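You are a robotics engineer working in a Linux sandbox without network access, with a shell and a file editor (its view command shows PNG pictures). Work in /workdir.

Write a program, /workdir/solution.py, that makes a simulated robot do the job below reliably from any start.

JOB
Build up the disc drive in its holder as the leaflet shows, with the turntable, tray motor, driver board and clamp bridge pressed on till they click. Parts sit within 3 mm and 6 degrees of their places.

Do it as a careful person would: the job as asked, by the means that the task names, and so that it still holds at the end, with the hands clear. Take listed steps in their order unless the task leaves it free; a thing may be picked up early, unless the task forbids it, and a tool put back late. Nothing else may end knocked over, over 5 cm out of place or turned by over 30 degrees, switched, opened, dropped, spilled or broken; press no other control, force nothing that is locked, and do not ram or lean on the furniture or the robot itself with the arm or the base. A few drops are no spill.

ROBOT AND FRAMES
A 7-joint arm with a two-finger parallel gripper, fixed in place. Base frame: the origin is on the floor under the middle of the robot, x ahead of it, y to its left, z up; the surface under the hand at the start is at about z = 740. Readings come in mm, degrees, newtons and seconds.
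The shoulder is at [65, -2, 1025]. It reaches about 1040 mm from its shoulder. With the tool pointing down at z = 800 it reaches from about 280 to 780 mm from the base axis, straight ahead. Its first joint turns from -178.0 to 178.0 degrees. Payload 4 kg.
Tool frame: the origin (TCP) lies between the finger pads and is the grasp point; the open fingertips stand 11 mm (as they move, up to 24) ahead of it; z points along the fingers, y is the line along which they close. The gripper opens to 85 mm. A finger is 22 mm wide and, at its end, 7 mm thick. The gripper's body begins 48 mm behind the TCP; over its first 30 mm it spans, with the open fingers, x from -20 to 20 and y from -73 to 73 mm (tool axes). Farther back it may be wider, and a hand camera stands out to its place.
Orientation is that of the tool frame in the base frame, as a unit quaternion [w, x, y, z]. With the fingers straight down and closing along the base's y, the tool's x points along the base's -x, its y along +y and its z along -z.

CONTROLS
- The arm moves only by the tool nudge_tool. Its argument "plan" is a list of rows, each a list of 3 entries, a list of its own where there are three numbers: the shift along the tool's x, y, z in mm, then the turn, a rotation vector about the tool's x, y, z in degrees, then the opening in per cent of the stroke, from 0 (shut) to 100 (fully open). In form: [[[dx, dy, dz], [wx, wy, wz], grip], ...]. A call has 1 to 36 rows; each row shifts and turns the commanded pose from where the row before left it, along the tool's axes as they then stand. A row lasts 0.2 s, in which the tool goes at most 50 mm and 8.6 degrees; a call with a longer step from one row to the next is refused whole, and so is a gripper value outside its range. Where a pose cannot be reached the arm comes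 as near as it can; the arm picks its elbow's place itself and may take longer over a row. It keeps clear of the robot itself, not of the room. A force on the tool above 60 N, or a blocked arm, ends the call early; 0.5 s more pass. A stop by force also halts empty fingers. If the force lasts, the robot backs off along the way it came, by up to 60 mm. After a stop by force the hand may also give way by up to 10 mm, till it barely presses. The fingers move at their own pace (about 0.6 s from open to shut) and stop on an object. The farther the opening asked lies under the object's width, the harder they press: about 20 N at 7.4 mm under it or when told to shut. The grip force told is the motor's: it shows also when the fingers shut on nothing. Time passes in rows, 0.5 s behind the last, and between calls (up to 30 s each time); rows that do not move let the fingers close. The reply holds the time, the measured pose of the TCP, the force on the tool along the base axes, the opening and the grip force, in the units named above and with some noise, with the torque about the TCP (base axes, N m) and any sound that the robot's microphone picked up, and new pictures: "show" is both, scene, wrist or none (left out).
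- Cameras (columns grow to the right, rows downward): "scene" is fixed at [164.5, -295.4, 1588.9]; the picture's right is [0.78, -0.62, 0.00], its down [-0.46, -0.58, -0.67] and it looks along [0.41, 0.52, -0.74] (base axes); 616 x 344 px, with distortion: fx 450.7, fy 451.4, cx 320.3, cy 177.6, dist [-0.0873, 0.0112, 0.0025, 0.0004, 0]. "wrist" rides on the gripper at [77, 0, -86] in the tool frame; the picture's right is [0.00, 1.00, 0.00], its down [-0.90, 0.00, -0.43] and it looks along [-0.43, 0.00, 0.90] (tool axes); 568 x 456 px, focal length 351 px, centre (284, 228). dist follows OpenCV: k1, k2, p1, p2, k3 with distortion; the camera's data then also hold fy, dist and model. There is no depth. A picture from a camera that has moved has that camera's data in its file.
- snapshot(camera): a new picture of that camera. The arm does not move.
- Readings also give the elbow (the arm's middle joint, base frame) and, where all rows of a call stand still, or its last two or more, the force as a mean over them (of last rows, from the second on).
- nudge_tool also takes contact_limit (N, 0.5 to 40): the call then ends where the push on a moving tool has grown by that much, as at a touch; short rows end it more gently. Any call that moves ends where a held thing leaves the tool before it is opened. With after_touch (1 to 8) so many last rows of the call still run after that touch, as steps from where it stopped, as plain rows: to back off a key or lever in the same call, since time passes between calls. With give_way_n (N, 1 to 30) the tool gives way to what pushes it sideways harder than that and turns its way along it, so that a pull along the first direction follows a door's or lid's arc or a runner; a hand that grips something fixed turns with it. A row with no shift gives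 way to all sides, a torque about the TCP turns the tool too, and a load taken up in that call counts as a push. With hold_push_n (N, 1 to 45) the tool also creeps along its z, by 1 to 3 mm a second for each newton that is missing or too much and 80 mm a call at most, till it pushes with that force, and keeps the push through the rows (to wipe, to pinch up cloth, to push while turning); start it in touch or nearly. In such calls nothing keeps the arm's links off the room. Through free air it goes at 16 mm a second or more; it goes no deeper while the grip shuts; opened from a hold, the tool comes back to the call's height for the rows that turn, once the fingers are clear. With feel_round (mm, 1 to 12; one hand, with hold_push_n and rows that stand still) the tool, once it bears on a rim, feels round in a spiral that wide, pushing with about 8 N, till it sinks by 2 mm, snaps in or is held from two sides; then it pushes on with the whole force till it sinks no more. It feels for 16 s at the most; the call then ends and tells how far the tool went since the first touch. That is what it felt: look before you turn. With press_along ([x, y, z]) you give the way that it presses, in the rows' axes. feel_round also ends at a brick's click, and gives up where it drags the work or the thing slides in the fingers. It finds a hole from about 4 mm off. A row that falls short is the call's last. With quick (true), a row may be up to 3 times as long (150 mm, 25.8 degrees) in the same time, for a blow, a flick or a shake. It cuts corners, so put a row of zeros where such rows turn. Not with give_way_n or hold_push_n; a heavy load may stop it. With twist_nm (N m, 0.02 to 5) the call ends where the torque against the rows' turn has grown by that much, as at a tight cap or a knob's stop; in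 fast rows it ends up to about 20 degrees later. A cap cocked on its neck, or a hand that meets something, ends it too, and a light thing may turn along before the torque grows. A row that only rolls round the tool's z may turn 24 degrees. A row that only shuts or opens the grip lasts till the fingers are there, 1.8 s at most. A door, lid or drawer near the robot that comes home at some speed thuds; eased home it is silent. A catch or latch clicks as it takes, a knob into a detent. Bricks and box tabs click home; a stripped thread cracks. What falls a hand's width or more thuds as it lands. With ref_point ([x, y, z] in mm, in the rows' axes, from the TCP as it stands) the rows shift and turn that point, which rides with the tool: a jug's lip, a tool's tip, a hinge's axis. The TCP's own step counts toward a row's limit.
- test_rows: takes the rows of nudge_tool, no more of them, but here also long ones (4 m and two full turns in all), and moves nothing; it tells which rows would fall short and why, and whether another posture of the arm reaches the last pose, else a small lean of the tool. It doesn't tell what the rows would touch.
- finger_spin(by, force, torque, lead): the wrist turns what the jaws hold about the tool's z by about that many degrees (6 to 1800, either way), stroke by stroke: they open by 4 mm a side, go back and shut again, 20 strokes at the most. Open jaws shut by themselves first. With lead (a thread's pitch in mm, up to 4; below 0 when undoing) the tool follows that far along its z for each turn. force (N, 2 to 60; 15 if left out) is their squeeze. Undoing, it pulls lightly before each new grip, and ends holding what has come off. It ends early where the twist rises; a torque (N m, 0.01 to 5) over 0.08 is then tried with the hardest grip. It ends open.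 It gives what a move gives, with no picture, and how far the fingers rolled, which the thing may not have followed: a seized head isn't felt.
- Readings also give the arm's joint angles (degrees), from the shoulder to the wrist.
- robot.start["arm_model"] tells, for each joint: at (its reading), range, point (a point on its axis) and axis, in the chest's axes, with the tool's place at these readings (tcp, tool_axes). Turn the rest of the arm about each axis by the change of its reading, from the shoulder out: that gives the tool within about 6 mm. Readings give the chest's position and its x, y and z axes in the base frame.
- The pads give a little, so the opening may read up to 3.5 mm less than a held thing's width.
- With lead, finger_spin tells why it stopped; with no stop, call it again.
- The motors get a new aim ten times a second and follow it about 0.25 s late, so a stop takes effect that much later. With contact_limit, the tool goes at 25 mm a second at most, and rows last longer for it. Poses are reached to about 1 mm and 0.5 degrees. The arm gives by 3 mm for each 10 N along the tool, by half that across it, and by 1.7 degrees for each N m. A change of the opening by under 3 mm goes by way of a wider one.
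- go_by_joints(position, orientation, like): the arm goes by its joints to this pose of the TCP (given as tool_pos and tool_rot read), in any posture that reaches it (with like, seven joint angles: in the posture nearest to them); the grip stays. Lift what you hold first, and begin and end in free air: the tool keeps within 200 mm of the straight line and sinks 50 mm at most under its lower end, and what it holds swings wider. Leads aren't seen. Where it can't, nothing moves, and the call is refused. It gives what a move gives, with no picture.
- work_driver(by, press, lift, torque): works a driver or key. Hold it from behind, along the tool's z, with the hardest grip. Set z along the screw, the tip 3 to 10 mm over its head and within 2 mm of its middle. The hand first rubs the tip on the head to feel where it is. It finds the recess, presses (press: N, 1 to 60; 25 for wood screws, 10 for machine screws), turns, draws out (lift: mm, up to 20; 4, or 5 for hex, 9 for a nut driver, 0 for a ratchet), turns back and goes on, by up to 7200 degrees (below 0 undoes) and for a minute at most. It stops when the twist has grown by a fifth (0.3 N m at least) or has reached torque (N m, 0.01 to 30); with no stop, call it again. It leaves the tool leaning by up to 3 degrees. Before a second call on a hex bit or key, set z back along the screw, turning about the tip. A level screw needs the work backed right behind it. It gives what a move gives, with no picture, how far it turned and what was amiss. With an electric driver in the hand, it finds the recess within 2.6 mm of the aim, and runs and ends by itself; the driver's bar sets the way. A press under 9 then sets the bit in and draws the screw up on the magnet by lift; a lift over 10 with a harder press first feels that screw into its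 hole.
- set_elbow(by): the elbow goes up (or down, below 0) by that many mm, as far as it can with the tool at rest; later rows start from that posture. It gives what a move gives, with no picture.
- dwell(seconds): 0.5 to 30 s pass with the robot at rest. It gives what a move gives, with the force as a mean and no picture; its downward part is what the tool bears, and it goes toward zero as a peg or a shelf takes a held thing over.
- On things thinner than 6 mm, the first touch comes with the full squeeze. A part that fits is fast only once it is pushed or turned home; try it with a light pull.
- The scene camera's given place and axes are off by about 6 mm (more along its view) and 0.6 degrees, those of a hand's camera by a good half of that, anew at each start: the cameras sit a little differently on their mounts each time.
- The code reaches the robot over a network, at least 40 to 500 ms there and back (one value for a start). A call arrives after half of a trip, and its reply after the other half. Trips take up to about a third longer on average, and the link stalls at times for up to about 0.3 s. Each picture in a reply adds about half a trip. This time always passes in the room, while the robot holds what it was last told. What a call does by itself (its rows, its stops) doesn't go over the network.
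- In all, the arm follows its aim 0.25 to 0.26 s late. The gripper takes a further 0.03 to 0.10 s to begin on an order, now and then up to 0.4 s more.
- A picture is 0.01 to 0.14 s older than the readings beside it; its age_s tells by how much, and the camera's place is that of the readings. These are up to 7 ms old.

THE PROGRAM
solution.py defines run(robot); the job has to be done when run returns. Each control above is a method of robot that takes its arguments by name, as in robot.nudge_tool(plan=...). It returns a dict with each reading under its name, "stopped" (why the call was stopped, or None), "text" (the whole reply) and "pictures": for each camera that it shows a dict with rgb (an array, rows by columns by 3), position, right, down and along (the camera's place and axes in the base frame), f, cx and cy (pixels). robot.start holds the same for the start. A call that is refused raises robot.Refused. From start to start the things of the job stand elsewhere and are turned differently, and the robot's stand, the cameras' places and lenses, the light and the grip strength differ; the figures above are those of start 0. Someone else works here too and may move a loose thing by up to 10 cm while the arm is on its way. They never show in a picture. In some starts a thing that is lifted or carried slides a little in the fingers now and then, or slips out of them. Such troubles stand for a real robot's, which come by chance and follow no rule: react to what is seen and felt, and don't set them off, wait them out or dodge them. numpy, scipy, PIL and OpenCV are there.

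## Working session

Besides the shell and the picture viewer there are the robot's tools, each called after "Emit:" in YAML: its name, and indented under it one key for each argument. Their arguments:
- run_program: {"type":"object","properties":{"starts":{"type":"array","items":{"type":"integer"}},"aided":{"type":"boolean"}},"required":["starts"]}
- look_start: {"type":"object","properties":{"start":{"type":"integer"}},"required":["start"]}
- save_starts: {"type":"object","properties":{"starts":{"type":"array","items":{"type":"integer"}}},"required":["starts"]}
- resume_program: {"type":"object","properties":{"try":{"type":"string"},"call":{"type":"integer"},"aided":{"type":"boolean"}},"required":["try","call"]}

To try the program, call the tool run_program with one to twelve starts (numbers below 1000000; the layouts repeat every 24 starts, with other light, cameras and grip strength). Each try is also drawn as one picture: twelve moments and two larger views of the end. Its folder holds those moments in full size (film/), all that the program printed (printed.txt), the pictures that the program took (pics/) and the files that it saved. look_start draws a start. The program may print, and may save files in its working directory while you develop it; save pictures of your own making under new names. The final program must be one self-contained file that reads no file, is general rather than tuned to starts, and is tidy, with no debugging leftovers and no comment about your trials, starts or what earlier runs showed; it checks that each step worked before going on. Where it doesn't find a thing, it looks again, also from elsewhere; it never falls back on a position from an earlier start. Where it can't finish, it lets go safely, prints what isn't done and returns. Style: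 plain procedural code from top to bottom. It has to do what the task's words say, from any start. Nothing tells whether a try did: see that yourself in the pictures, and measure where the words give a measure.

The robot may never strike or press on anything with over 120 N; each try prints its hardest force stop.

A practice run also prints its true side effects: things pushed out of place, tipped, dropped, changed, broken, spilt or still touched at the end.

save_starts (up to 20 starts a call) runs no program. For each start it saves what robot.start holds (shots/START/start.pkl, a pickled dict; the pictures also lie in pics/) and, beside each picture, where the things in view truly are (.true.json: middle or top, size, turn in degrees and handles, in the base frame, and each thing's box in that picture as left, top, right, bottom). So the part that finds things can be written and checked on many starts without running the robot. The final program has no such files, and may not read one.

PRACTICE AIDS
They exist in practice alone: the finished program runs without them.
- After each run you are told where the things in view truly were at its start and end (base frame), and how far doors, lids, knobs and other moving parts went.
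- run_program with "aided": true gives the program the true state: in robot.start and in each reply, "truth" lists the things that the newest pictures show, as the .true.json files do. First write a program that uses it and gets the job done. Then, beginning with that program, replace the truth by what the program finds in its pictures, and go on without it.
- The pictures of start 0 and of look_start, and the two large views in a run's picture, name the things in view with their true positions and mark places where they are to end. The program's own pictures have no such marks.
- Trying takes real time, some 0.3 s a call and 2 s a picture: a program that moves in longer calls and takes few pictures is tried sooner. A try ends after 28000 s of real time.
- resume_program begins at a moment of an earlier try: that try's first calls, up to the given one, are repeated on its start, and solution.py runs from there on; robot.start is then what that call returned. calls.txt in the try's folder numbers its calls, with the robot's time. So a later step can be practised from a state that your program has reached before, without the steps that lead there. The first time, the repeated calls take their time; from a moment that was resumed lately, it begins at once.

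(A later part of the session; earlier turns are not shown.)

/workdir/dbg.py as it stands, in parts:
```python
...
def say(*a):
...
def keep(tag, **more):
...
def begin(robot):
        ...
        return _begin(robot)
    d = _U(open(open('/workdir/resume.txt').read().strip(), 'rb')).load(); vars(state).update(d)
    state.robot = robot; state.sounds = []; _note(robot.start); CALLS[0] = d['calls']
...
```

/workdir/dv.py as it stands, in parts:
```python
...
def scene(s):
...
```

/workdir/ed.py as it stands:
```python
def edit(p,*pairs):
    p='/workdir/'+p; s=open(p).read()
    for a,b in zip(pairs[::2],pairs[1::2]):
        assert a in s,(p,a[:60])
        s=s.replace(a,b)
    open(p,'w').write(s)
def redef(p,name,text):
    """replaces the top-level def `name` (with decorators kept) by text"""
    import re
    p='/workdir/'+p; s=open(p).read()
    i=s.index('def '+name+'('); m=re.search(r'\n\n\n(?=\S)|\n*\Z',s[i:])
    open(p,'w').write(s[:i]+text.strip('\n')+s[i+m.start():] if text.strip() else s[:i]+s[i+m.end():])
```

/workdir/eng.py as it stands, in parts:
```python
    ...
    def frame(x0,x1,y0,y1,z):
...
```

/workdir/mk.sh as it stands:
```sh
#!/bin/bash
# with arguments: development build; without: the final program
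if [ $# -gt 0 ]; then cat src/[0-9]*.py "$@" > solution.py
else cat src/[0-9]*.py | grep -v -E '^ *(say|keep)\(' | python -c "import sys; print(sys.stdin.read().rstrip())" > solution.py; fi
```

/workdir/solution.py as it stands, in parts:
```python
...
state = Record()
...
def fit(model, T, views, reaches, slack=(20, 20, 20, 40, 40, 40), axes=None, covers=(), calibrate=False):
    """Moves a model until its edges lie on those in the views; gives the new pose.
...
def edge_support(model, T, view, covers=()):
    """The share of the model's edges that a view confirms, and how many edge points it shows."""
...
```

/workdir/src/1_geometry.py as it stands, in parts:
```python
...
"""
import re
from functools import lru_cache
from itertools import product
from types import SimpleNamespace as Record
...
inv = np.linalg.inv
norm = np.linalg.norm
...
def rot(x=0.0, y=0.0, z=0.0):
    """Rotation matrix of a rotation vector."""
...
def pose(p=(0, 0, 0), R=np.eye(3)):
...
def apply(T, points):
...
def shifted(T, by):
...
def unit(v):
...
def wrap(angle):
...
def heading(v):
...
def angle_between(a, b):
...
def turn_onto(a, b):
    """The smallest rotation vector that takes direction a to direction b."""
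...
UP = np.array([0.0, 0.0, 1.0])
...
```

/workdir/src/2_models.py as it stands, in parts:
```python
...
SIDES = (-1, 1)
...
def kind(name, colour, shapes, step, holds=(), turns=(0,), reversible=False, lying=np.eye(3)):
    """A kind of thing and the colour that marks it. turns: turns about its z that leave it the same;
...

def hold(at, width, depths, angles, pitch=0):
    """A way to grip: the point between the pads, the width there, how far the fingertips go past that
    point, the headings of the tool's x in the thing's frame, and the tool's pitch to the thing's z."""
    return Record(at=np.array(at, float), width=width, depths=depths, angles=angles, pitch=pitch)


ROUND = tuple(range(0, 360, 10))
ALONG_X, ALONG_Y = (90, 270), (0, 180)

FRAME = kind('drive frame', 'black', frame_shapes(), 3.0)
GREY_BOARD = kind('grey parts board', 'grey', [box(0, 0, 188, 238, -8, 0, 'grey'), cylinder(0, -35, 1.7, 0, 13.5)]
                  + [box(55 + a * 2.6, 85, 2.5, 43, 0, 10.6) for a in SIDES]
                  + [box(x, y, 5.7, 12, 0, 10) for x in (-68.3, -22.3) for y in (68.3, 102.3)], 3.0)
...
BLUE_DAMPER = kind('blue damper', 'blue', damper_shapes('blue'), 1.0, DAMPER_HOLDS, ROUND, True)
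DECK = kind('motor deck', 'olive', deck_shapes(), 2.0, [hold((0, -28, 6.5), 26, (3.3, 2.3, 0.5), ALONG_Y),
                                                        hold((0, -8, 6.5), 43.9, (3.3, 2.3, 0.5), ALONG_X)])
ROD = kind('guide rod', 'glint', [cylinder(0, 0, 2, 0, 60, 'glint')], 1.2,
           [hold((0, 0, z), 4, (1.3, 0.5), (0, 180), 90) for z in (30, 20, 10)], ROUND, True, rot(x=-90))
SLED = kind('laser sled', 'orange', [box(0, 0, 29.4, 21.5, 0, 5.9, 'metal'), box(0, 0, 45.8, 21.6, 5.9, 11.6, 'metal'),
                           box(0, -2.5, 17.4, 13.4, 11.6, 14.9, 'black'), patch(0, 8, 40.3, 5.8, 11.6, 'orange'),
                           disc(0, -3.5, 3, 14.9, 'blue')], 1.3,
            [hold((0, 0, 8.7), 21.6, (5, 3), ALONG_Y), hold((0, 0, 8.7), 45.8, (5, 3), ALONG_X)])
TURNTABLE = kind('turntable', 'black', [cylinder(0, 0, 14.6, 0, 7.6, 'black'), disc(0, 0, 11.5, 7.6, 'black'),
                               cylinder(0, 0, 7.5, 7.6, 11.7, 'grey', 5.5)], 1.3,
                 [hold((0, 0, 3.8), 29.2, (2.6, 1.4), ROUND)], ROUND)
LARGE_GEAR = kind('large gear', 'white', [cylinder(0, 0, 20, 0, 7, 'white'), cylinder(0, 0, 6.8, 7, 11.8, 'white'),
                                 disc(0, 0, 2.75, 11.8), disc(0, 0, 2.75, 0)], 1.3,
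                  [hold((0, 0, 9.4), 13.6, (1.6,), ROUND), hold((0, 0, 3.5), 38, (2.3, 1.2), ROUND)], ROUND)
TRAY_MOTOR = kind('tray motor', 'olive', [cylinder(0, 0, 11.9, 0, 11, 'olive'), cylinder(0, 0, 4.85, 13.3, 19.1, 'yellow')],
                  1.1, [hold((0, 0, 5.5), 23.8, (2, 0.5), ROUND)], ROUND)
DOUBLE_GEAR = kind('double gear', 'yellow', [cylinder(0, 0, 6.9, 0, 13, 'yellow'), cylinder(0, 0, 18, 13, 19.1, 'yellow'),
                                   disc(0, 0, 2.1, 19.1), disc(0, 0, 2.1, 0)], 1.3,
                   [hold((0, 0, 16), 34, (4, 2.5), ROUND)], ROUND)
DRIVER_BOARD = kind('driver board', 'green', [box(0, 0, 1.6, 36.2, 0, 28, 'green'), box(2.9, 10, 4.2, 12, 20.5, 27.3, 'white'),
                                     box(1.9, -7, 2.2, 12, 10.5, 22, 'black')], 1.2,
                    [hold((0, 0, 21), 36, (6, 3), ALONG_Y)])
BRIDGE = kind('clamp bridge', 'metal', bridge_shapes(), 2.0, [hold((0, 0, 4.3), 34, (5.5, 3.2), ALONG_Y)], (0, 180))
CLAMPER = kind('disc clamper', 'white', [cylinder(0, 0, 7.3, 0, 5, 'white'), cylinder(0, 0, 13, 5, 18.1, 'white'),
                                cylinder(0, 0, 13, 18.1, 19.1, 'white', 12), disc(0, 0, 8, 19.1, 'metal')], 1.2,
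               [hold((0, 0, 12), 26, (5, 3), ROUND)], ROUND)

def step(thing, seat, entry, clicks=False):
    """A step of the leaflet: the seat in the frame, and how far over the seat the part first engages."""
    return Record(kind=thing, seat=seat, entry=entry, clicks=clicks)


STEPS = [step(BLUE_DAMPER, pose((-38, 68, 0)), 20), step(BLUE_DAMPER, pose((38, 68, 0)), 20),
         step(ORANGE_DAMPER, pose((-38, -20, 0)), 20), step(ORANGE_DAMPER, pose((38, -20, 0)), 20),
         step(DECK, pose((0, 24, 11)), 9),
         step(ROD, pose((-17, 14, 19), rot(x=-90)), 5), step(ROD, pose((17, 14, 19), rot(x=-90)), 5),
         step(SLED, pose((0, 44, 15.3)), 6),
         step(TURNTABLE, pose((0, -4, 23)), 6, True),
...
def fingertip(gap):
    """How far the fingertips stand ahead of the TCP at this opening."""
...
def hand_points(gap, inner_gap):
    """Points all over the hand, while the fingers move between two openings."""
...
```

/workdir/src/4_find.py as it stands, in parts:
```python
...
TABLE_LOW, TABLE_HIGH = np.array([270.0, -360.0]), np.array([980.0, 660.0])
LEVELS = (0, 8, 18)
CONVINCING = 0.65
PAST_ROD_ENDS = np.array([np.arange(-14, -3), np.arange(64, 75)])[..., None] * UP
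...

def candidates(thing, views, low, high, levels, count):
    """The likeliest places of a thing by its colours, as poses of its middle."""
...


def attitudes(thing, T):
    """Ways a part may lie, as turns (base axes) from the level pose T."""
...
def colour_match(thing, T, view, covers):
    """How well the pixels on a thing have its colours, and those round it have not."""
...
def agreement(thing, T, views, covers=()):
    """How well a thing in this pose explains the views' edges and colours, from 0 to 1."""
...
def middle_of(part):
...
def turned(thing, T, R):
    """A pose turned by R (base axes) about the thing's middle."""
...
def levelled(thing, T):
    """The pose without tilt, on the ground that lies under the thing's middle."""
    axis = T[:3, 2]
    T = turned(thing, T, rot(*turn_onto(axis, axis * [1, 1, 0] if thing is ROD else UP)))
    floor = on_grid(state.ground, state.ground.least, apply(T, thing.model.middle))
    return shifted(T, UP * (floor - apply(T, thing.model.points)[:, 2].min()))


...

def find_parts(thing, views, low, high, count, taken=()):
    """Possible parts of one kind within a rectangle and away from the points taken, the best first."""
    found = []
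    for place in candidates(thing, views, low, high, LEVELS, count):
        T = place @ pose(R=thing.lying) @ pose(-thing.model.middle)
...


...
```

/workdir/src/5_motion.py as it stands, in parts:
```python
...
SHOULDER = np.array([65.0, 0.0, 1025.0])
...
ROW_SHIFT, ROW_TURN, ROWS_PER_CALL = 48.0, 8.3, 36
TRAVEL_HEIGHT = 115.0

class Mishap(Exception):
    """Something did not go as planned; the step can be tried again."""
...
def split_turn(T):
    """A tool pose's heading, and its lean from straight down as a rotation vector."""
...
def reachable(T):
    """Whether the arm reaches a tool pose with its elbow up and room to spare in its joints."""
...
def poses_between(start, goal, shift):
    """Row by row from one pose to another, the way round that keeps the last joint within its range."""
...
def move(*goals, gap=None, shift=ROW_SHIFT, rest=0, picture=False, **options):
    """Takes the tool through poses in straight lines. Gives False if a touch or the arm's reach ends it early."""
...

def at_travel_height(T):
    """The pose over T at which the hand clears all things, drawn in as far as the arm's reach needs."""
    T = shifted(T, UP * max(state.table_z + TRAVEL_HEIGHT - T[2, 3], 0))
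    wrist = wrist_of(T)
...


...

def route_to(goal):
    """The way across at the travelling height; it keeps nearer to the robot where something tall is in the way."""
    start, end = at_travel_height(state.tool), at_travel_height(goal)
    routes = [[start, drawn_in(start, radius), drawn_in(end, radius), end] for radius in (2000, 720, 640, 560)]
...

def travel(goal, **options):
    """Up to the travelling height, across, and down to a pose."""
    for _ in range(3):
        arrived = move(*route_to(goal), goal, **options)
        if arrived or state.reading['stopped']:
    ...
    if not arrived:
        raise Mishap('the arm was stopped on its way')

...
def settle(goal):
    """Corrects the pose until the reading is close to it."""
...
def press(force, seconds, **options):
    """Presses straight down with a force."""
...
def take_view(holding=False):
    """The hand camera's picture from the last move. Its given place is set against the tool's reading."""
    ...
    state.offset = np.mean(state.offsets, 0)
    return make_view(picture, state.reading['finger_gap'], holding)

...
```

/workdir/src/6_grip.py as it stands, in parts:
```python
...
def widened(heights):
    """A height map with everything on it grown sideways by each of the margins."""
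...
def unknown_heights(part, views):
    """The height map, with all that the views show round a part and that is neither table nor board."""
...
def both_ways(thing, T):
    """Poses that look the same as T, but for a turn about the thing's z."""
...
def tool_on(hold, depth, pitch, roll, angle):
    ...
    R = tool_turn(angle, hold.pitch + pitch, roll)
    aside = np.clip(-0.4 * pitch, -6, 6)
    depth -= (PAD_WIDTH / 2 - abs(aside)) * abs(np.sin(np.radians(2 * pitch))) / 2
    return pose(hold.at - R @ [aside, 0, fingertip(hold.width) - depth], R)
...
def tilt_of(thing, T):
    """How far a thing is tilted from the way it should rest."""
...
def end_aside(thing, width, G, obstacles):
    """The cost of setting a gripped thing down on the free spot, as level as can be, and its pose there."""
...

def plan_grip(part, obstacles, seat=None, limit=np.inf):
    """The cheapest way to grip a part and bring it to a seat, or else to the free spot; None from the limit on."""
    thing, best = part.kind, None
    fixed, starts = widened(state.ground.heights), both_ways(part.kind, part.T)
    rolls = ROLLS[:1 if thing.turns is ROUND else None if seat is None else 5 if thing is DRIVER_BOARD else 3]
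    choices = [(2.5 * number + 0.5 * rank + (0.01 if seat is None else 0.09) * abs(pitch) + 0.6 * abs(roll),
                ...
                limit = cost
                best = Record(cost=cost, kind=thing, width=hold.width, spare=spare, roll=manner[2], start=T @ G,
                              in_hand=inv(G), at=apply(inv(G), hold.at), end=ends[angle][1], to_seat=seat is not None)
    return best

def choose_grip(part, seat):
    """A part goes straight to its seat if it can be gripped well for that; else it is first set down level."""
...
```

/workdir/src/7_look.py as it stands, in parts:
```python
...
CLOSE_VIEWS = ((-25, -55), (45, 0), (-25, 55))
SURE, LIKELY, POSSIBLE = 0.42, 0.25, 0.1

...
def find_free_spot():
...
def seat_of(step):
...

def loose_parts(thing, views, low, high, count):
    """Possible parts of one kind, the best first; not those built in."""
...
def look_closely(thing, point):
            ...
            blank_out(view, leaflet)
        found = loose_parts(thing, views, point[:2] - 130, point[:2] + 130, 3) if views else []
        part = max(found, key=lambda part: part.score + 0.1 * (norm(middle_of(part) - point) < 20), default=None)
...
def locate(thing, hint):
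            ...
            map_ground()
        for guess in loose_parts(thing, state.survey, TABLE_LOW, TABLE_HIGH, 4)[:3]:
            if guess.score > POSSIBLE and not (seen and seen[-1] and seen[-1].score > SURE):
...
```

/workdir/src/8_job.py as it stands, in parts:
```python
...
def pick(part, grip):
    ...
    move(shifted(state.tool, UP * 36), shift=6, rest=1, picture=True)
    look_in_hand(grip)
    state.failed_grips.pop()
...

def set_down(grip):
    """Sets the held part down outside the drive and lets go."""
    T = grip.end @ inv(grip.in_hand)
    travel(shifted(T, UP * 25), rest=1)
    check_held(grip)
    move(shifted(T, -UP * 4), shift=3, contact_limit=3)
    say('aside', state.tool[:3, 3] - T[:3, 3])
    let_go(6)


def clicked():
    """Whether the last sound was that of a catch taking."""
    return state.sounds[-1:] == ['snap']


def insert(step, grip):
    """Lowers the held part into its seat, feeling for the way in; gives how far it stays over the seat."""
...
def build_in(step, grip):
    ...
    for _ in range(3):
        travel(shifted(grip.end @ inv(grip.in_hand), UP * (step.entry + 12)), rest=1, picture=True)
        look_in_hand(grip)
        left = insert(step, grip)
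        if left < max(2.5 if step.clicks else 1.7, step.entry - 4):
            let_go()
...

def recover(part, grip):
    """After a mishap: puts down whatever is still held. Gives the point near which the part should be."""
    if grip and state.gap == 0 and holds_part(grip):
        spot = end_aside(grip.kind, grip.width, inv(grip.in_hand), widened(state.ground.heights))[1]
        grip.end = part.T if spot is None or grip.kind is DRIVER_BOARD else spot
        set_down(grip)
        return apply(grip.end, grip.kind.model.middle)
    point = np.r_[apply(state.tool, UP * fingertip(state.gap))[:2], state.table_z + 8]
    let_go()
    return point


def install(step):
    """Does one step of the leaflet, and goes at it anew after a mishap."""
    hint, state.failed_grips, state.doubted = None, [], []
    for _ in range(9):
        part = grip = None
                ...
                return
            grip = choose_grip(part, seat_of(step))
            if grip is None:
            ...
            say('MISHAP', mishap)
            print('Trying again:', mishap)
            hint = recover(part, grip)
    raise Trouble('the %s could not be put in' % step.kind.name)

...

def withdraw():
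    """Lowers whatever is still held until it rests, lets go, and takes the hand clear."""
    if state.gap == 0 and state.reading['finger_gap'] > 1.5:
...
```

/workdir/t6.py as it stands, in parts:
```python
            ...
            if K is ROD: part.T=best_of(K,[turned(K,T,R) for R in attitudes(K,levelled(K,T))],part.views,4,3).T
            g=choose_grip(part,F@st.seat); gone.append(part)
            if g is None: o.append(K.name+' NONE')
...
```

```bash
cd /workdir; cp -r src old/src_020; cat > /tmp/e.py <<'E'
import sys; sys.path.insert(0,'/workdir')
from ed import *
# ---- models
redef('src/2_models.py','hold','''
def hold(at, width, depths, angles, pitch=0):
    """A way to grip: the point between the pads, the width there, how far the fingertips go past that
    point, the headings of the tool's x in the thing's frame, and the tool's pitch to the thing's z.
    What is gripped across its z lies flat and thin: there the fingertips have to touch the ground."""
    return Record(at=np.array(at, float), width=width, depths=depths, angles=angles, pitch=pitch)


def fallen(thing, lying, colour):
    """The same kind of thing when it has fallen over, and the colour that marks it then."""
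    return Record(**{**vars(thing), 'lying': lying, 'colour': colour})
''')
edit('src/2_models.py',
"[hold((0, 0, 21), 36, (6, 3), ALONG_Y)])",
"[hold((0, 0, 21), 36, (6, 3), ALONG_Y)] + [hold((0, 0, 23), 36, (3, 1, -1), (0, 180), a * 90) for a in SIDES])",
"""

def step(thing, seat""","""
FALLEN = ([fallen(SLED, rot(x=turn), 'metal') for turn in (90, -90, 180)]
          + [fallen(DRIVER_BOARD, rot(y=turn), 'green') for turn in (90, -90)])


def step(thing, seat""")
# ---- find
edit('src/4_find.py',"LEVELS = (0, 8, 18)\n","",
"""    axis = T[:3, 2]
    T = turned(thing, T, rot(*turn_onto(axis, axis * [1, 1, 0] if thing is ROD else UP)))
""","""    axis = T[:3, 2] if thing is ROD else T[:3, :3] @ thing.lying[2]
    T = turned(thing, T, rot(*turn_onto(axis, axis * [1, 1, 0] if thing is ROD else UP)))
""",
"def find_parts(thing, views, low, high, count, taken=()):","def find_parts(thing, views, low, high, levels, count, taken):",
"candidates(thing, views, low, high, LEVELS, count)","candidates(thing, views, low, high, levels, count)")
redef('src/7_look.py','loose_parts','''
def loose_parts(thing, views, low, high, levels, count):
    """Possible parts of one kind, the best first; not those built in."""
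    taken, found = [middle_of(part) for part in state.placed], []
    for lying in [thing] + [other for other in FALLEN if other.model is thing.model and state.mishaps]:
        found += find_parts(lying, views, low, high, levels, count * 2 if thing is ROD else count, taken)
    return sorted(found, key=lambda part: -part.score)
''')
edit('src/7_look.py',
"loose_parts(thing, views, point[:2] - 130, point[:2] + 130, 3)","loose_parts(thing, views, point[:2] - 130, point[:2] + 130, CLOSE_LEVELS, 3)",
"loose_parts(thing, state.survey, TABLE_LOW, TABLE_HIGH, 4)","loose_parts(thing, state.survey, TABLE_LOW, TABLE_HIGH, LEVELS, 4)",
"SURE, LIKELY, POSSIBLE = 0.42, 0.25, 0.1","LEVELS, CLOSE_LEVELS = (0, 8, 18), (0, 8, 19, 31, 46)\nSURE, LIKELY, POSSIBLE = 0.38, 0.25, 0.1")
# ---- grip
edit('src/6_grip.py',
"""    aside = np.clip(-0.4 * pitch, -6, 6)
""","""    aside = np.clip(-0.2 * wrap(2 * pitch), -6, 6)
""",
"""def plan_grip(part, obstacles, seat=None, limit=np.inf):
    \"\"\"The cheapest way to grip a part and bring it to a seat, or else to the free spot; None from the limit on.\"\"\"
    thing, best = part.kind, None
    fixed, starts = widened(state.ground.heights), both_ways(part.kind, part.T)
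""","""def plan_grip(thing, place, obstacles, seat=None, limit=np.inf):
    \"\"\"The cheapest way to grip a thing and bring it to a seat, or else to the free spot; None from the limit on.\"\"\"
    best, fixed, starts = None, widened(state.ground.heights), both_ways(thing, place)
""",
"kind=thing, width=hold.width, spare=spare, roll=manner[2], start=T @ G,\n                              in_hand=inv(G), at=apply(inv(G), hold.at),",
"kind=thing, width=hold.width, spare=spare, roll=manner[2], start=T @ G, flat=hold.pitch != 0,\n                              in_hand=inv(G), at=apply(inv(G), hold.at),")
redef('src/6_grip.py','choose_grip','''
def choose_grip(thing, part, seat):
    """A part goes straight to its seat if it can be gripped well for that; else it is first set down level."""
    obstacles = widened(unknown_heights(part, part.views))
    direct = plan_grip(thing, part.T, obstacles, seat)
    if direct and thing is DRIVER_BOARD:
        return direct
    awkward = thing.step < 2 and thing is not ROD and tilt_of(thing, part.T) > 9
    direct_cost = direct.cost + 8 * awkward if direct else np.inf
    if direct_cost < 7:
        return direct
    level = levelled(thing, pose(state.free_spot, rot(z=heading(state.free_spot - SHOULDER)) @ thing.lying))
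    later = plan_grip(thing, level, widened(state.ground.heights), seat)
    return plan_grip(thing, part.T, obstacles, limit=direct_cost - 3 - (later.cost if later else 0)) or direct
''')
# ---- motion
edit('src/5_motion.py',
"TRAVEL_HEIGHT = 115.0","TRAVEL_HEIGHT, CARRY_CLEARANCE = 115.0, 62.0",
"def at_travel_height(T):","def at_travel_height(T, height=TRAVEL_HEIGHT):",
"state.table_z + TRAVEL_HEIGHT - T[2, 3]","state.table_z + height - T[2, 3]",
"def route_to(goal):","def route_to(goal, height):",
"start, end = at_travel_height(state.tool), at_travel_height(goal)","start, end = at_travel_height(state.tool, height), at_travel_height(goal, height)",
"def travel(goal, **options):","def travel(goal, height=TRAVEL_HEIGHT, **options):",
"route_to(goal), goal","route_to(goal, height), goal",
"raise Mishap('the arm was stopped on its way')","raise Mishap('a move ended early (%s)' % (state.reading['stopped'] or 'out of reach'))")
# ---- job
redef('src/8_job.py','look_in_hand','')
redef('src/8_job.py','pick','''
def pad_axes(grip):
    """Axes between the pads: y is the closing line, and z points as nearly down as it can."""
    y = state.tool[:3, 1]
    x = unit(np.cross(UP, y))
    return pose(apply(state.tool, grip.at), np.c_[x, y, np.cross(x, y)])


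def fit_in_hand(grip, T, view, sideways):
    """Fits the held part to a view; it may be off by `sideways` along the pads, and by little else."""
    slack = (sideways, 0.3, 0.05, 0.3 + abs(grip.roll), 0.3, 0.5)
    fitted = fit(grip.kind.model, T, [view], (4, 3, 2, 1.5), slack, pad_axes(grip))
    keep('hand', grip=inv(state.tool) @ fitted, kind=grip.kind.name)
    say('in hand', state.reading['finger_gap'], edge_support(grip.kind.model, fitted, view)[0], (inv(pad_axes(grip)) @ fitted @ inv(state.tool @ grip.in_hand) @ pad_axes(grip))[:3, 3])
    grip.in_hand = inv(state.tool) @ fitted


def allow_for_slide(grip):
    """Looks whether the held part has slid down in the fingers, and by how much."""
    thing, view, T = grip.kind, take_view(True), state.tool @ grip.in_hand
    poses = [shifted(T, slide * pad_axes(grip)[:3, 2]) for slide in np.arange(-1, 8.1, 0.5)]
    scores = [edge_support(thing.model, T, view)[0] * (colour_match(thing, T, view, ()) + 0.1) for T in poses]
    if not grip.flat and max(scores) > 1.25 * max(scores[:5]):
        say('NOTE slid', np.argmax(scores) / 2 - 1, max(scores) / max(scores[:5]))
        T = poses[np.argmax(scores)]
    fit_in_hand(grip, T, view, 0.05)


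def check_unmoved(part):
    """Raises a mishap, once for each place, if the last picture does not show a part where it was seen."""
    seen = agreement(part.kind, part.T, [take_view()], state.covers)
    say('before grip', seen)
    keep('before', kind=part.kind.name, T=part.T)
    if seen < 0.2 * part.score and not any(norm(middle_of(part) - point) < 2 for point in state.doubted):
        state.doubted.append(middle_of(part))
        raise Mishap('the %s is no longer where it was seen' % part.kind.name)


def pick(part, grip):
    """Grips a part and lifts it. At the deck, the pads have to pass between its blocks."""
    T, up = grip.start, part.T[:3, 2] if grip.kind is DECK else UP
    back = unit(up - T[:3, 1] * (up @ T[:3, 1]))
    travel(shifted(T, back * 26), gap=grip.width + 2 * grip.spare, rest=2, picture=True)
    check_unmoved(part)
    state.failed_grips.append(T)
    move(shifted(T, back * 16), shift=10)
    settle(shifted(T, back * 16))
    touched = not move(shifted(T, -back * 2 * grip.flat), shift=4, contact_limit=3)
    say('down', touched, state.tool[:3, 3] - T[:3, 3])
    if (state.tool[:3, 3] - T[:3, 3]) @ back > 2.2:
        move(shifted(state.tool, back * 25), shift=8)
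        raise Mishap('the fingers met something on the way down')
    if touched and grip.flat:
        press(4, 1)
    move(gap=0, rest=4, picture=True)
    say('shut', state.reading['finger_gap'], state.reading['force'])
    check_held(grip)
    grip.in_hand[:3, 3] += [1, 0, 1] * apply(inv(state.tool), T[:3, 3])
    fit_in_hand(grip, state.tool @ grip.in_hand, take_view(True), 0.05 if grip.flat else 0.7)
    move(shifted(state.tool, UP * 30), shift=6)
    check_held(grip)
    state.failed_grips.pop()


def carry(grip, over):
    """Takes the held part to over where it is to end: low and slowly, so that it does not tumble if it slips."""
    goal = shifted(grip.end @ inv(grip.in_hand), UP * over)
    points = np.vstack([apply(grip.in_hand, grip.kind.model.points), hand_points(grip.width, grip.width)])
    hanging = max(-(points @ T[2, :3]).min() for T in (state.tool, goal))
    travel(goal, CARRY_CLEARANCE + hanging, shift=20, rest=1, picture=True)
    check_held(grip)
    allow_for_slide(grip)
''')
redef('src/8_job.py','set_down','''
def set_down(grip):
    """Sets the held part down outside the drive and lets go."""
    carry(grip, 18)
    T = grip.end @ inv(grip.in_hand)
    move(shifted(T, -UP * 4), shift=3, contact_limit=3)
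    say('aside', state.tool[:3, 3] - T[:3, 3])
    let_go(6)


def give_up_hold():
    """Lowers whatever is still held until it rests, and lets go."""
    if state.gap == 0 and note_gap() > 1.5:
        move(shifted(state.tool, UP * (state.table_z - state.tool[2, 3])), shift=5, contact_limit=3)
    let_go()
'''.replace('note_gap()',"state.reading['finger_gap']"))
edit('src/8_job.py',
"""        travel(shifted(grip.end @ inv(grip.in_hand), UP * (step.entry + 12)), rest=1, picture=True)
        look_in_hand(grip)
""","""        carry(grip, step.entry + 14)
""",
"max(2.5 if step.clicks else 1.7, step.entry - 4)","max(1.7 if step.kind is ROD else 2.7, step.entry - 4)",
"choose_grip(part, seat_of(step))","choose_grip(step.kind, part, seat_of(step))",
"""    hint, state.failed_grips, state.doubted = None, [], []
    for _ in range(9):""","""    hint, state.failed_grips, state.doubted, state.mishaps = None, [], [], 0
    for _ in range(12):""",
"""            print('Trying again:', mishap)
""","""            print('Trying again:', mishap)
            state.mishaps += 1
""")
redef('src/8_job.py','recover','''
def recover(part, grip):
    """After a mishap: puts down whatever is still held. Gives the point near which the part should be."""
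    if grip and state.gap == 0:
        move(rest=3)
        if holds_part(grip):
            spot = end_aside(grip.kind, grip.width, inv(grip.in_hand), widened(state.ground.heights))[1]
            grip.end = part.T if spot is None or grip.kind is DRIVER_BOARD else spot
            with suppress(Mishap):
                set_down(grip)
    point = np.r_[apply(state.tool, UP * fingertip(state.gap))[:2], state.table_z + 8]
    give_up_hold()
    return point
''')
redef('src/8_job.py','withdraw','')
edit('src/8_job.py',"    withdraw()\n","    give_up_hold()\n    move(at_travel_height(state.tool))\n")
edit('src/1_geometry.py',"import re\n","import re\nfrom contextlib import suppress\n")
edit('t6.py',"choose_grip(part,F@st.seat)","choose_grip(K,part,F@st.seat)")
E
python /tmp/e.py; cat >> dbg.py <<'E'
_locate = locate
def locate(thing, hint):
    part = _locate(thing, hint)
    keep('found', kind=thing.name, T=part.T)
    same = [t for t in state.reading.get('truth') or [] if t['name'] == thing.name]
    if same:
        t = min(same, key=lambda t: norm(middle_of(part) - t['centre']))
        say('truth', middle_of(part) - t['centre'], 'tilt', t.get('tilt'), 'seen', angle_between(part.T[:3, 2], UP))
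    return part
E
cat > x1.py <<'E'


# experiment: every part is dropped once on its way to the seat
_RNG = np.random.default_rng(5)
_DROPPED = set()
_build_in = build_in
def build_in(step, grip):
    if id(step) in _DROPPED or step.kind in (DECK, BRIDGE): return _build_in(step, grip)
    _DROPPED.add(id(step))
    rng = np.random.default_rng(int(state.frame.T[1, 3] * 1000) + len(state.placed))
    a, b = at_travel_height(state.tool, 105), at_travel_height(grip.end @ inv(grip.in_hand), 105)
    way = poses_between(a, b, 30); k = int(rng.uniform(0.15, 1.0) * len(way))
    T = way[min(k, len(way) - 1)]
    T2 = T @ pose(R=rot(y=rng.uniform(-25, 25)))
    move(a, T2 if reachable(T2) else T, shift=30)
    move(shifted(state.tool, unit(b[:3, 3] - a[:3, 3]) * 70), gap=grip.width + 14, shift=30)
    say('NOTE dropped')
    raise Mishap('test drop')
E
sh mk.sh dbg.py x1.py; python -c "import ast;ast.parse(open('solution.py').read())"; python - <<'E'
import pickle,glob
L,TR=pickle.load(open('/workdir/runs/011_start8/log.pkl','rb')); print(TR[0])
E
```

```text
{'name': 'orange damper', 'centre': [555.0, -101.0, 753.0], 'size': [15.0, 14.0, 11.0], 'yaw': -96.0, 'tilt': 0, 'foot_top_z': [748.0, 759.0]}
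```

```bash
cd /workdir; export OMP_NUM_THREADS=1 OPENBLAS_NUM_THREADS=1; cat > t23.py <<'E'
# offline: plans for parts lying in odd attitudes on the bare table
from dv import *
L,TR,F,V=scene(12); state.survey=V; state.free_spot=find_free_spot(); state.failed_grips=[]
import dv; dv.unknown_heights=lambda p,v: state.ground.heights
cases=[(DOUBLE_GEAR,rot(x=180)),(DOUBLE_GEAR,rot(x=50)),(DOUBLE_GEAR,rot(x=90)),(LARGE_GEAR,rot(x=180)),(LARGE_GEAR,rot(x=90)),(TURNTABLE,rot(x=180)),(TURNTABLE,rot(x=90)),(CLAMPER,rot(x=180)),(CLAMPER,rot(x=90)),(TRAY_MOTOR,rot(x=137)),(TRAY_MOTOR,rot(x=180)),(BLUE_DAMPER,rot(x=90)),(SLED,rot(x=90)),(SLED,rot(x=180)),(DRIVER_BOARD,rot(y=-90)),(DRIVER_BOARD,rot(y=78))]
for K,R in cases[int(sys.argv[1])::2]:
    st=next(s for s in STEPS if s.kind is K); o=[]; t=time.time()
    for yaw in (0,70,200):
        T=pose((420,-60,0),rot(z=yaw)@R); T=shifted(T,UP*(state.table_z-apply(T,K.model.points)[:,2].min()))
        g=choose_grip(K,Record(kind=K,T=T,views=[]),F@st.seat)
        o.append('NONE' if g is None else '%s c%.1f w%.0f lean %.0f>%.0f%s'%('seat' if g.to_seat else 'ASIDE',g.cost,g.width,norm(split_turn(g.start)[1]),norm(split_turn(g.end@inv(g.in_hand))[1]),'' if g.to_seat else ' res %.0f drop %.0f'%(tilt_of(K,g.end),apply(g.end,K.model.points)[:,2].min()-state.table_z)))
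    print(K.name,int(round(angle_between(R[:,2],UP))),' | '.join(o),'%.0fs'%(time.time()-t),flush=True)
E
timeout 560 python t23.py 0 > /tmp/a0 2>&1 & timeout 560 python t23.py 1 > /tmp/a1 2>&1; wait; cat /tmp/a0 /tmp/a1
```

```text
double gear 180 ASIDE c25.8 w34 lean 35>55 res 90 drop 0 | ASIDE c25.8 w34 lean 35>55 res 90 drop 0 | ASIDE c25.8 w34 lean 35>55 res 90 drop 0 3s
double gear 90 ASIDE c1.5 w34 lean 55>35 res 0 drop 0 | ASIDE c1.9 w34 lean 35>55 res 0 drop 0 | ASIDE c1.4 w34 lean 55>35 res 0 drop 0 3s
large gear 90 ASIDE c4.0 w38 lean 55>35 res 0 drop 0 | ASIDE c4.5 w38 lean 45>45 res 0 drop 0 | ASIDE c3.9 w38 lean 55>35 res 0 drop 0 3s
turntable 90 ASIDE c1.5 w29 lean 55>35 res 0 drop 0 | ASIDE c2.3 w29 lean 35>55 res 0 drop 1 | ASIDE c1.4 w29 lean 55>35 res 0 drop 0 3s
disc clamper 90 ASIDE c2.0 w26 lean 35>55 res 0 drop 0 | ASIDE c1.9 w26 lean 35>55 res 0 drop 0 | ASIDE c2.0 w26 lean 45>45 res 0 drop 0 4s
tray motor 180 ASIDE c22.3 w24 lean 55>45 res 80 drop 0 | ASIDE c22.3 w24 lean 55>45 res 80 drop 0 | ASIDE c22.3 w24 lean 55>45 res 80 drop 0 19s
laser sled 90 ASIDE c5.0 w46 lean 35>55 res 0 drop 0 | ASIDE c4.9 w46 lean 35>55 res 0 drop 0 | ASIDE c5.1 w46 lean 35>55 res 0 drop 0 5s
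driver board 90 ASIDE c13.4 w36 lean 8>45 res 37 drop 0 | seat c10.4 w36 lean 35>55 | seat c10.2 w36 lean 35>55 27s
double gear 50 ASIDE c0.7 w34 lean 50>0 res 0 drop 0 | ASIDE c0.6 w34 lean 42>8 res 0 drop 0 | ASIDE c0.6 w34 lean 50>0 res 0 drop 0 2s
large gear 180 ASIDE c24.8 w38 lean 55>45 res 80 drop -0 | ASIDE c24.8 w38 lean 55>45 res 80 drop -0 | ASIDE c24.8 w38 lean 55>45 res 80 drop -0 2s
turntable 180 ASIDE c22.3 w29 lean 55>45 res 80 drop -0 | ASIDE c22.3 w29 lean 55>45 res 80 drop -0 | ASIDE c22.3 w29 lean 55>45 res 80 drop -0 2s
disc clamper 180 ASIDE c22.5 w26 lean 55>45 res 80 drop 0 | ASIDE c22.5 w26 lean 55>45 res 80 drop 0 | ASIDE c22.5 w26 lean 55>45 res 80 drop 0 2s
tray motor 137 ASIDE c13.4 w24 lean 47>55 res 35 drop 4 | ASIDE c15.9 w24 lean 32>55 res 50 drop 2 | ASIDE c13.4 w24 lean 47>55 res 35 drop 4 3s
blue damper 90 ASIDE c5.5 w15 lean 25>55 res 10 drop 0 | ASIDE c5.4 w15 lean 25>55 res 10 drop 0 | ASIDE c5.5 w15 lean 25>55 res 10 drop 0 28s
laser sled 180 ASIDE c25.3 w22 lean 35>55 res 90 drop 0 | ASIDE c22.4 w22 lean 55>45 res 80 drop 0 | ASIDE c25.3 w22 lean 35>55 res 90 drop 0 11s
driver board 78 seat c9.7 w36 lean 23>55 | seat c7.7 w36 lean 33>45 | ASIDE c5.0 w36 lean 13>55 res 10 drop 0 7s
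```

```bash
cd /workdir; cat > /tmp/e.py <<'E'
import sys; sys.path.insert(0,'/workdir')
from ed import *
redef('src/7_look.py','loose_parts','''
def loose_parts(thing, views, low, high, levels, count):
    """Possible parts of one kind, the best first; not those built in. If in doubt, also ones that have fallen over."""
    taken = [middle_of(part) for part in state.placed]
    found = find_parts(thing, views, low, high, levels, count * 2 if thing is ROD else count, taken)
    if state.mishaps or not found or found[0].score < SURE:
        for other in FALLEN:
            found += find_parts(other, views, low, high, levels, count, taken) if other.name == thing.name else []
    return sorted(found, key=lambda part: -part.score)
''')
E
python /tmp/e.py; sh mk.sh dbg.py x1.py
```

```text
(no output)
```

Emit:
run_program:
  starts: [6,10,19,3]
  aided: true

```text
start 6: the program ran to its end; ended at 710 s after 271 calls; force stops 0; side effects: none; picture: runs/021_start6/film.png
truly, at the start (base frame, mm): orange damper middle [864.0, 39.0, 745.0], turned -85.0 degrees; orange damper middle [574.0, 56.0, 753.0], turned 37.0 degrees; blue damper middle [413.0, 131.0, 745.0], turned -49.0 degrees; blue damper middle [445.0, 238.0, 745.0], turned -28.0 degrees; motor deck middle [507.0, 427.0, 764.0], turned 70.0 degrees; guide rod middle [442.0, 326.0, 742.0], turned -64.0 degrees; guide rod middle [668.0, 367.0, 742.0], turned 116.0 degrees; laser sled middle [432.0, 0.0, 748.0], turned -162.0 degrees; large gear middle [702.0, 226.0, 746.0], turned -13.0 degrees; double gear middle [745.0, 59.0, 749.0], turned 127.0 degrees; disc clamper middle [630.0, 85.0, 757.0], turned -84.0 degrees; turntable middle [673.0, -102.0, 746.0], turned -89.0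 degrees; tray motor middle [435.0, 282.0, 750.0], turned 92.0 degrees; driver board middle [680.0, -12.0, 762.0], turned -90.0 degrees; clamp bridge middle [616.0, 456.0, 762.0], turned -100.0 degrees; drive frame middle [570.0, 250.0, 770.0], turned -90.0 degrees
truly, at the end (base frame, mm): orange damper middle [864.0, 39.0, 745.0], turned -85.0 degrees; orange damper middle [574.0, 56.0, 753.0], turned 37.0 degrees; blue damper middle [638.0, 282.0, 755.0], turned -69.0 degrees; blue damper middle [496.0, 249.0, 760.0], turned -89.0 degrees; motor deck middle [507.0, 427.0, 764.0], turned 70.0 degrees; guide rod middle [442.0, 326.0, 742.0], turned -64.0 degrees; guide rod middle [668.0, 367.0, 742.0], turned 116.0 degrees; laser sled middle [432.0, 0.0, 748.0], turned -162.0 degrees; large gear middle [702.0, 226.0, 746.0], turned -13.0 degrees; double gear middle [745.0, 59.0, 749.0], turned 127.0 degrees; disc clamper middle [630.0, 85.0, 757.0], turned -84.0 degrees; turntable middle [673.0, -102.0, 746.0], turned -89.0 degrees; tray motor middle [435.0, 282.0, 750.0], turned 92.0 degrees; driver board middle [680.0, -12.0, 762.0], turned -90.0 degrees; clamp bridge middle [616.0, 456.0, 762.0], turned -100.0 degrees; drive frame middle [570.0, 246.0, 775.0], turned -91.0 degrees
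Trying again: test drop
Trying again: the blue damper is not between the fingers
Trying again: the blue damper is not between the fingers
Trying again: the fingers met something on the way down
Trying again: the blue damper is not between the fingers
Trying again: the fingers met something on the way down
Trying again: the fingers met something on the way down
Trying again: the fingers met something on the way down
Trying again: test drop
Trying again: the fingers met something on the way down
Trying again: the fingers met something on the way down
Trying again: the fingers met something on the way down
Stopped, because the blue damper could not be put in. Not built in: blue damper, orange damper, orange damper, motor deck, guide rod, guide rod, laser sled, turntable, large gear, tray motor, double gear, driver board, clamp bridge, disc clamper.

start 10: the program ran to its end; ended at 1111 s after 421 calls; force stops 0; side effects: none; picture: runs/021_start10/film.png
truly, at the start (base frame, mm): orange damper middle [449.0, 184.0, 745.0], turned 35.0 degrees; orange damper middle [725.0, 260.0, 745.0], turned -16.0 degrees; blue damper middle [448.0, -92.0, 745.0], turned -94.0 degrees; blue damper middle [701.0, 179.0, 745.0], turned -169.0 degrees; motor deck middle [455.0, 469.0, 754.0], turned -30.0 degrees; guide rod middle [749.0, 173.0, 742.0], turned -173.0 degrees; guide rod middle [620.0, 14.0, 750.0], turned 156.0 degrees; laser sled middle [605.0, -63.0, 752.0], turned -22.0 degrees; large gear middle [368.0, 256.0, 746.0], turned 90.0 degrees; double gear middle [416.0, 130.0, 749.0], turned 114.0 degrees; disc clamper middle [425.0, -10.0, 749.0], turned 3.0 degrees; turntable middle [396.0, -111.0, 746.0], turned 53.0 degrees; tray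 motor middle [735.0, 115.0, 750.0], turned 96.0 degrees; driver board middle [680.0, -12.0, 762.0], turned -90.0 degrees; clamp bridge middle [688.0, 455.0, 762.0], turned -105.0 degrees; drive frame middle [570.0, 250.0, 770.0], turned -90.0 degrees
truly, at the end (base frame, mm): motor deck middle [595.0, 250.0, 768.0], turned -90.0 degrees; guide rod middle [620.0, 252.0, 763.0], turned -89.0 degrees; guide rod middle [615.0, 267.0, 767.0], turned 90.0 degrees; laser sled middle [605.0, -63.0, 752.0], turned -22.0 degrees; large gear middle [368.0, 256.0, 746.0], turned 90.0 degrees; double gear middle [416.0, 130.0, 749.0], turned 114.0 degrees; disc clamper middle [425.0, -10.0, 749.0], turned 3.0 degrees; turntable middle [396.0, -111.0, 746.0], turned 53.0 degrees; tray motor middle [735.0, 115.0, 750.0], turned 96.0 degrees; driver board middle [680.0, -12.0, 762.0], turned -90.0 degrees; clamp bridge middle [688.0, 455.0, 762.0], turned -105.0 degrees; drive frame middle [570.0, 250.0, 770.0], turned -90.0 degrees; parts board middle [595.0, 45.0, 751.0], turned -90.0 degrees; parts board middle [625.0, 472.0, 749.0], turned -105.0 degrees; disc drive leaflet middle [885.0, 211.0, 873.0], turned -91.0 degrees; white plug middle [516.0, -142.0, 746.0], turned 90.0 degrees
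Trying again: test drop
Trying again: test drop
Trying again: test drop
Trying again: test drop
Trying again: the motor deck is not between the fingers
Trying again: test drop
Stopped, because no guide rod was found. Not built in: guide rod, laser sled, turntable, large gear, tray motor, double gear, driver board, clamp bridge, disc clamper.

start 19: the program ran to its end; ended at 1457 s after 599 calls; force stops 0; side effects: none; picture: runs/021_start19/film.png
truly, at the start (base frame, mm): orange damper middle [440.0, -130.0, 745.0], turned -28.0 degrees; orange damper middle [521.0, -31.0, 753.0], turned -73.0 degrees; blue damper middle [553.0, -147.0, 753.0], turned -21.0 degrees; blue damper middle [379.0, -150.0, 745.0], turned -90.0 degrees; motor deck middle [465.0, 260.0, 764.0], turned -52.0 degrees; guide rod middle [756.0, -168.0, 742.0], turned -108.0 degrees; guide rod middle [556.0, -265.0, 742.0], turned -51.0 degrees; laser sled middle [726.0, 90.0, 748.0], turned -59.0 degrees; large gear middle [426.0, 133.0, 746.0], turned 175.0 degrees; double gear middle [424.0, 62.0, 749.0], turned 80.0 degrees; disc clamper middle [479.0, -173.0, 757.0], turned 48.0 degrees; turntable middle [718.0, 198.0, 746.0], turned -76.0 degrees; tray motor middle [732.0, 25.0, 750.0], turned 71.0 degrees; driver board middle [680.0, -162.0, 762.0], turned -90.0 degrees; clamp bridge middle [558.0, 347.0, 762.0], turned -69.0 degrees; parts board middle [595.0, -105.0, 751.0], turned -90.0 degrees
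truly, at the end (base frame, mm): motor deck middle [594.0, 100.0, 768.0], turned -90.0 degrees; guide rod middle [614.0, 83.0, 767.0], turned -90.0 degrees; guide rod middle [614.0, 117.0, 767.0], turned 90.0 degrees; laser sled middle [616.0, 100.0, 771.0], turned -89.0 degrees; large gear middle [426.0, 133.0, 746.0], turned 175.0 degrees; double gear middle [424.0, 62.0, 749.0], turned 80.0 degrees; disc clamper middle [479.0, -173.0, 757.0], turned 48.0 degrees; turntable middle [522.0, 95.0, 761.0], turned -89.0 degrees; tray motor middle [732.0, 25.0, 750.0], turned 71.0 degrees; driver board middle [680.0, -162.0, 762.0], turned -90.0 degrees; drive frame middle [570.0, 100.0, 770.0], turned -90.0 degrees; parts board middle [595.0, -105.0, 751.0], turned -90.0 degrees; parts board middle [497.0, 323.0, 749.0], turned -69.0 degrees; disc drive leaflet middle [879.0, 100.0, 873.0], turned -90.0 degrees; white plug middle [516.0, -292.0, 746.0], turned 90.0 degrees; orange plug middle [598.0, -290.0, 746.0], turned 90.0 degrees
Trying again: test drop
Trying again: test drop
Trying again: test drop
Trying again: test drop
Trying again: the orange damper is not between the fingers
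Trying again: the orange damper is not between the fingers
Trying again: the orange damper is not between the fingers
Trying again: the orange damper is not between the fingers
Trying again: the fingers met something on the way down
Trying again: test drop
Trying again: test drop
Trying again: test drop
Trying again: test drop
Stopped, because no turntable was found. Not built in: turntable, large gear, tray motor, double gear, driver board, clamp bridge, disc clamper.

start 3: the program ran to its end; ended at 1065 s after 458 calls; force stops 0; side effects: none; picture: runs/021_start3/film.png
truly, at the start (base frame, mm): orange damper middle [426.0, 177.0, 745.0], turned -114.0 degrees; orange damper middle [451.0, -105.0, 745.0], turned 96.0 degrees; blue damper middle [789.0, -30.0, 745.0], turned 104.0 degrees; blue damper middle [644.0, 52.0, 753.0], turned -61.0 degrees; motor deck middle [385.0, 425.0, 759.0], turned -173.0 degrees; guide rod middle [737.0, 171.0, 742.0], turned -112.0 degrees; guide rod middle [440.0, 43.0, 742.0], turned 135.0 degrees; laser sled middle [619.0, -125.0, 752.0], turned 178.0 degrees; large gear middle [372.0, -11.0, 746.0], turned 32.0 degrees; double gear middle [395.0, 272.0, 749.0], turned -176.0 degrees; disc clamper middle [743.0, 225.0, 749.0], turned -135.0 degrees; turntable middle [689.0, -99.0, 746.0], turned 148.0 degrees; tray motor middle [748.0, 110.0, 750.0], turned -64.0 degrees; driver board middle [680.0, -12.0, 762.0], turned -90.0 degrees; clamp bridge middle [583.0, 466.0, 762.0], turned -88.0 degrees; parts board middle [518.0, 464.0, 749.0], turned -88.0 degrees
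truly, at the end (base frame, mm): orange damper middle [500.0, 203.0, 755.0], turned 164.0 degrees; orange damper middle [550.0, 289.0, 753.0], turned 168.0 degrees; blue damper middle [638.0, 213.0, 753.0], turned 98.0 degrees; blue damper middle [638.0, 289.0, 753.0], turned -74.0 degrees; motor deck middle [385.0, 425.0, 759.0], turned -173.0 degrees; guide rod middle [737.0, 171.0, 742.0], turned -112.0 degrees; guide rod middle [440.0, 43.0, 742.0], turned 135.0 degrees; laser sled middle [619.0, -125.0, 752.0], turned 178.0 degrees; large gear middle [372.0, -11.0, 746.0], turned 32.0 degrees; double gear middle [395.0, 272.0, 749.0], turned -176.0 degrees; disc clamper middle [743.0, 225.0, 749.0], turned -135.0 degrees; turntable middle [689.0, -99.0, 746.0], turned 148.0 degrees; tray motor middle [748.0, 110.0, 750.0], turned -64.0 degrees; driver board middle [680.0, -12.0, 762.0], turned -90.0 degrees; clamp bridge middle [583.0, 466.0, 762.0], turned -88.0 degrees; drive frame middle [570.0, 251.0, 770.0], turned -90.0 degrees
Trying again: test drop
Trying again: the fingers met something on the way down
Trying again: test drop
Trying again: the blue damper is not between the fingers
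Trying again: the blue damper is not between the fingers
Trying again: test drop
Trying again: test drop
Trying again: the orange damper is not between the fingers
Trying again: the orange damper is not between the fingers
Trying again: the orange damper is not between the fingers
Stopped, because no orange damper was found. Not built in: orange damper, motor deck, guide rod, guide rod, laser sled, turntable, large gear, tray motor, double gear, driver board, clamp bridge, disc clamper.
```

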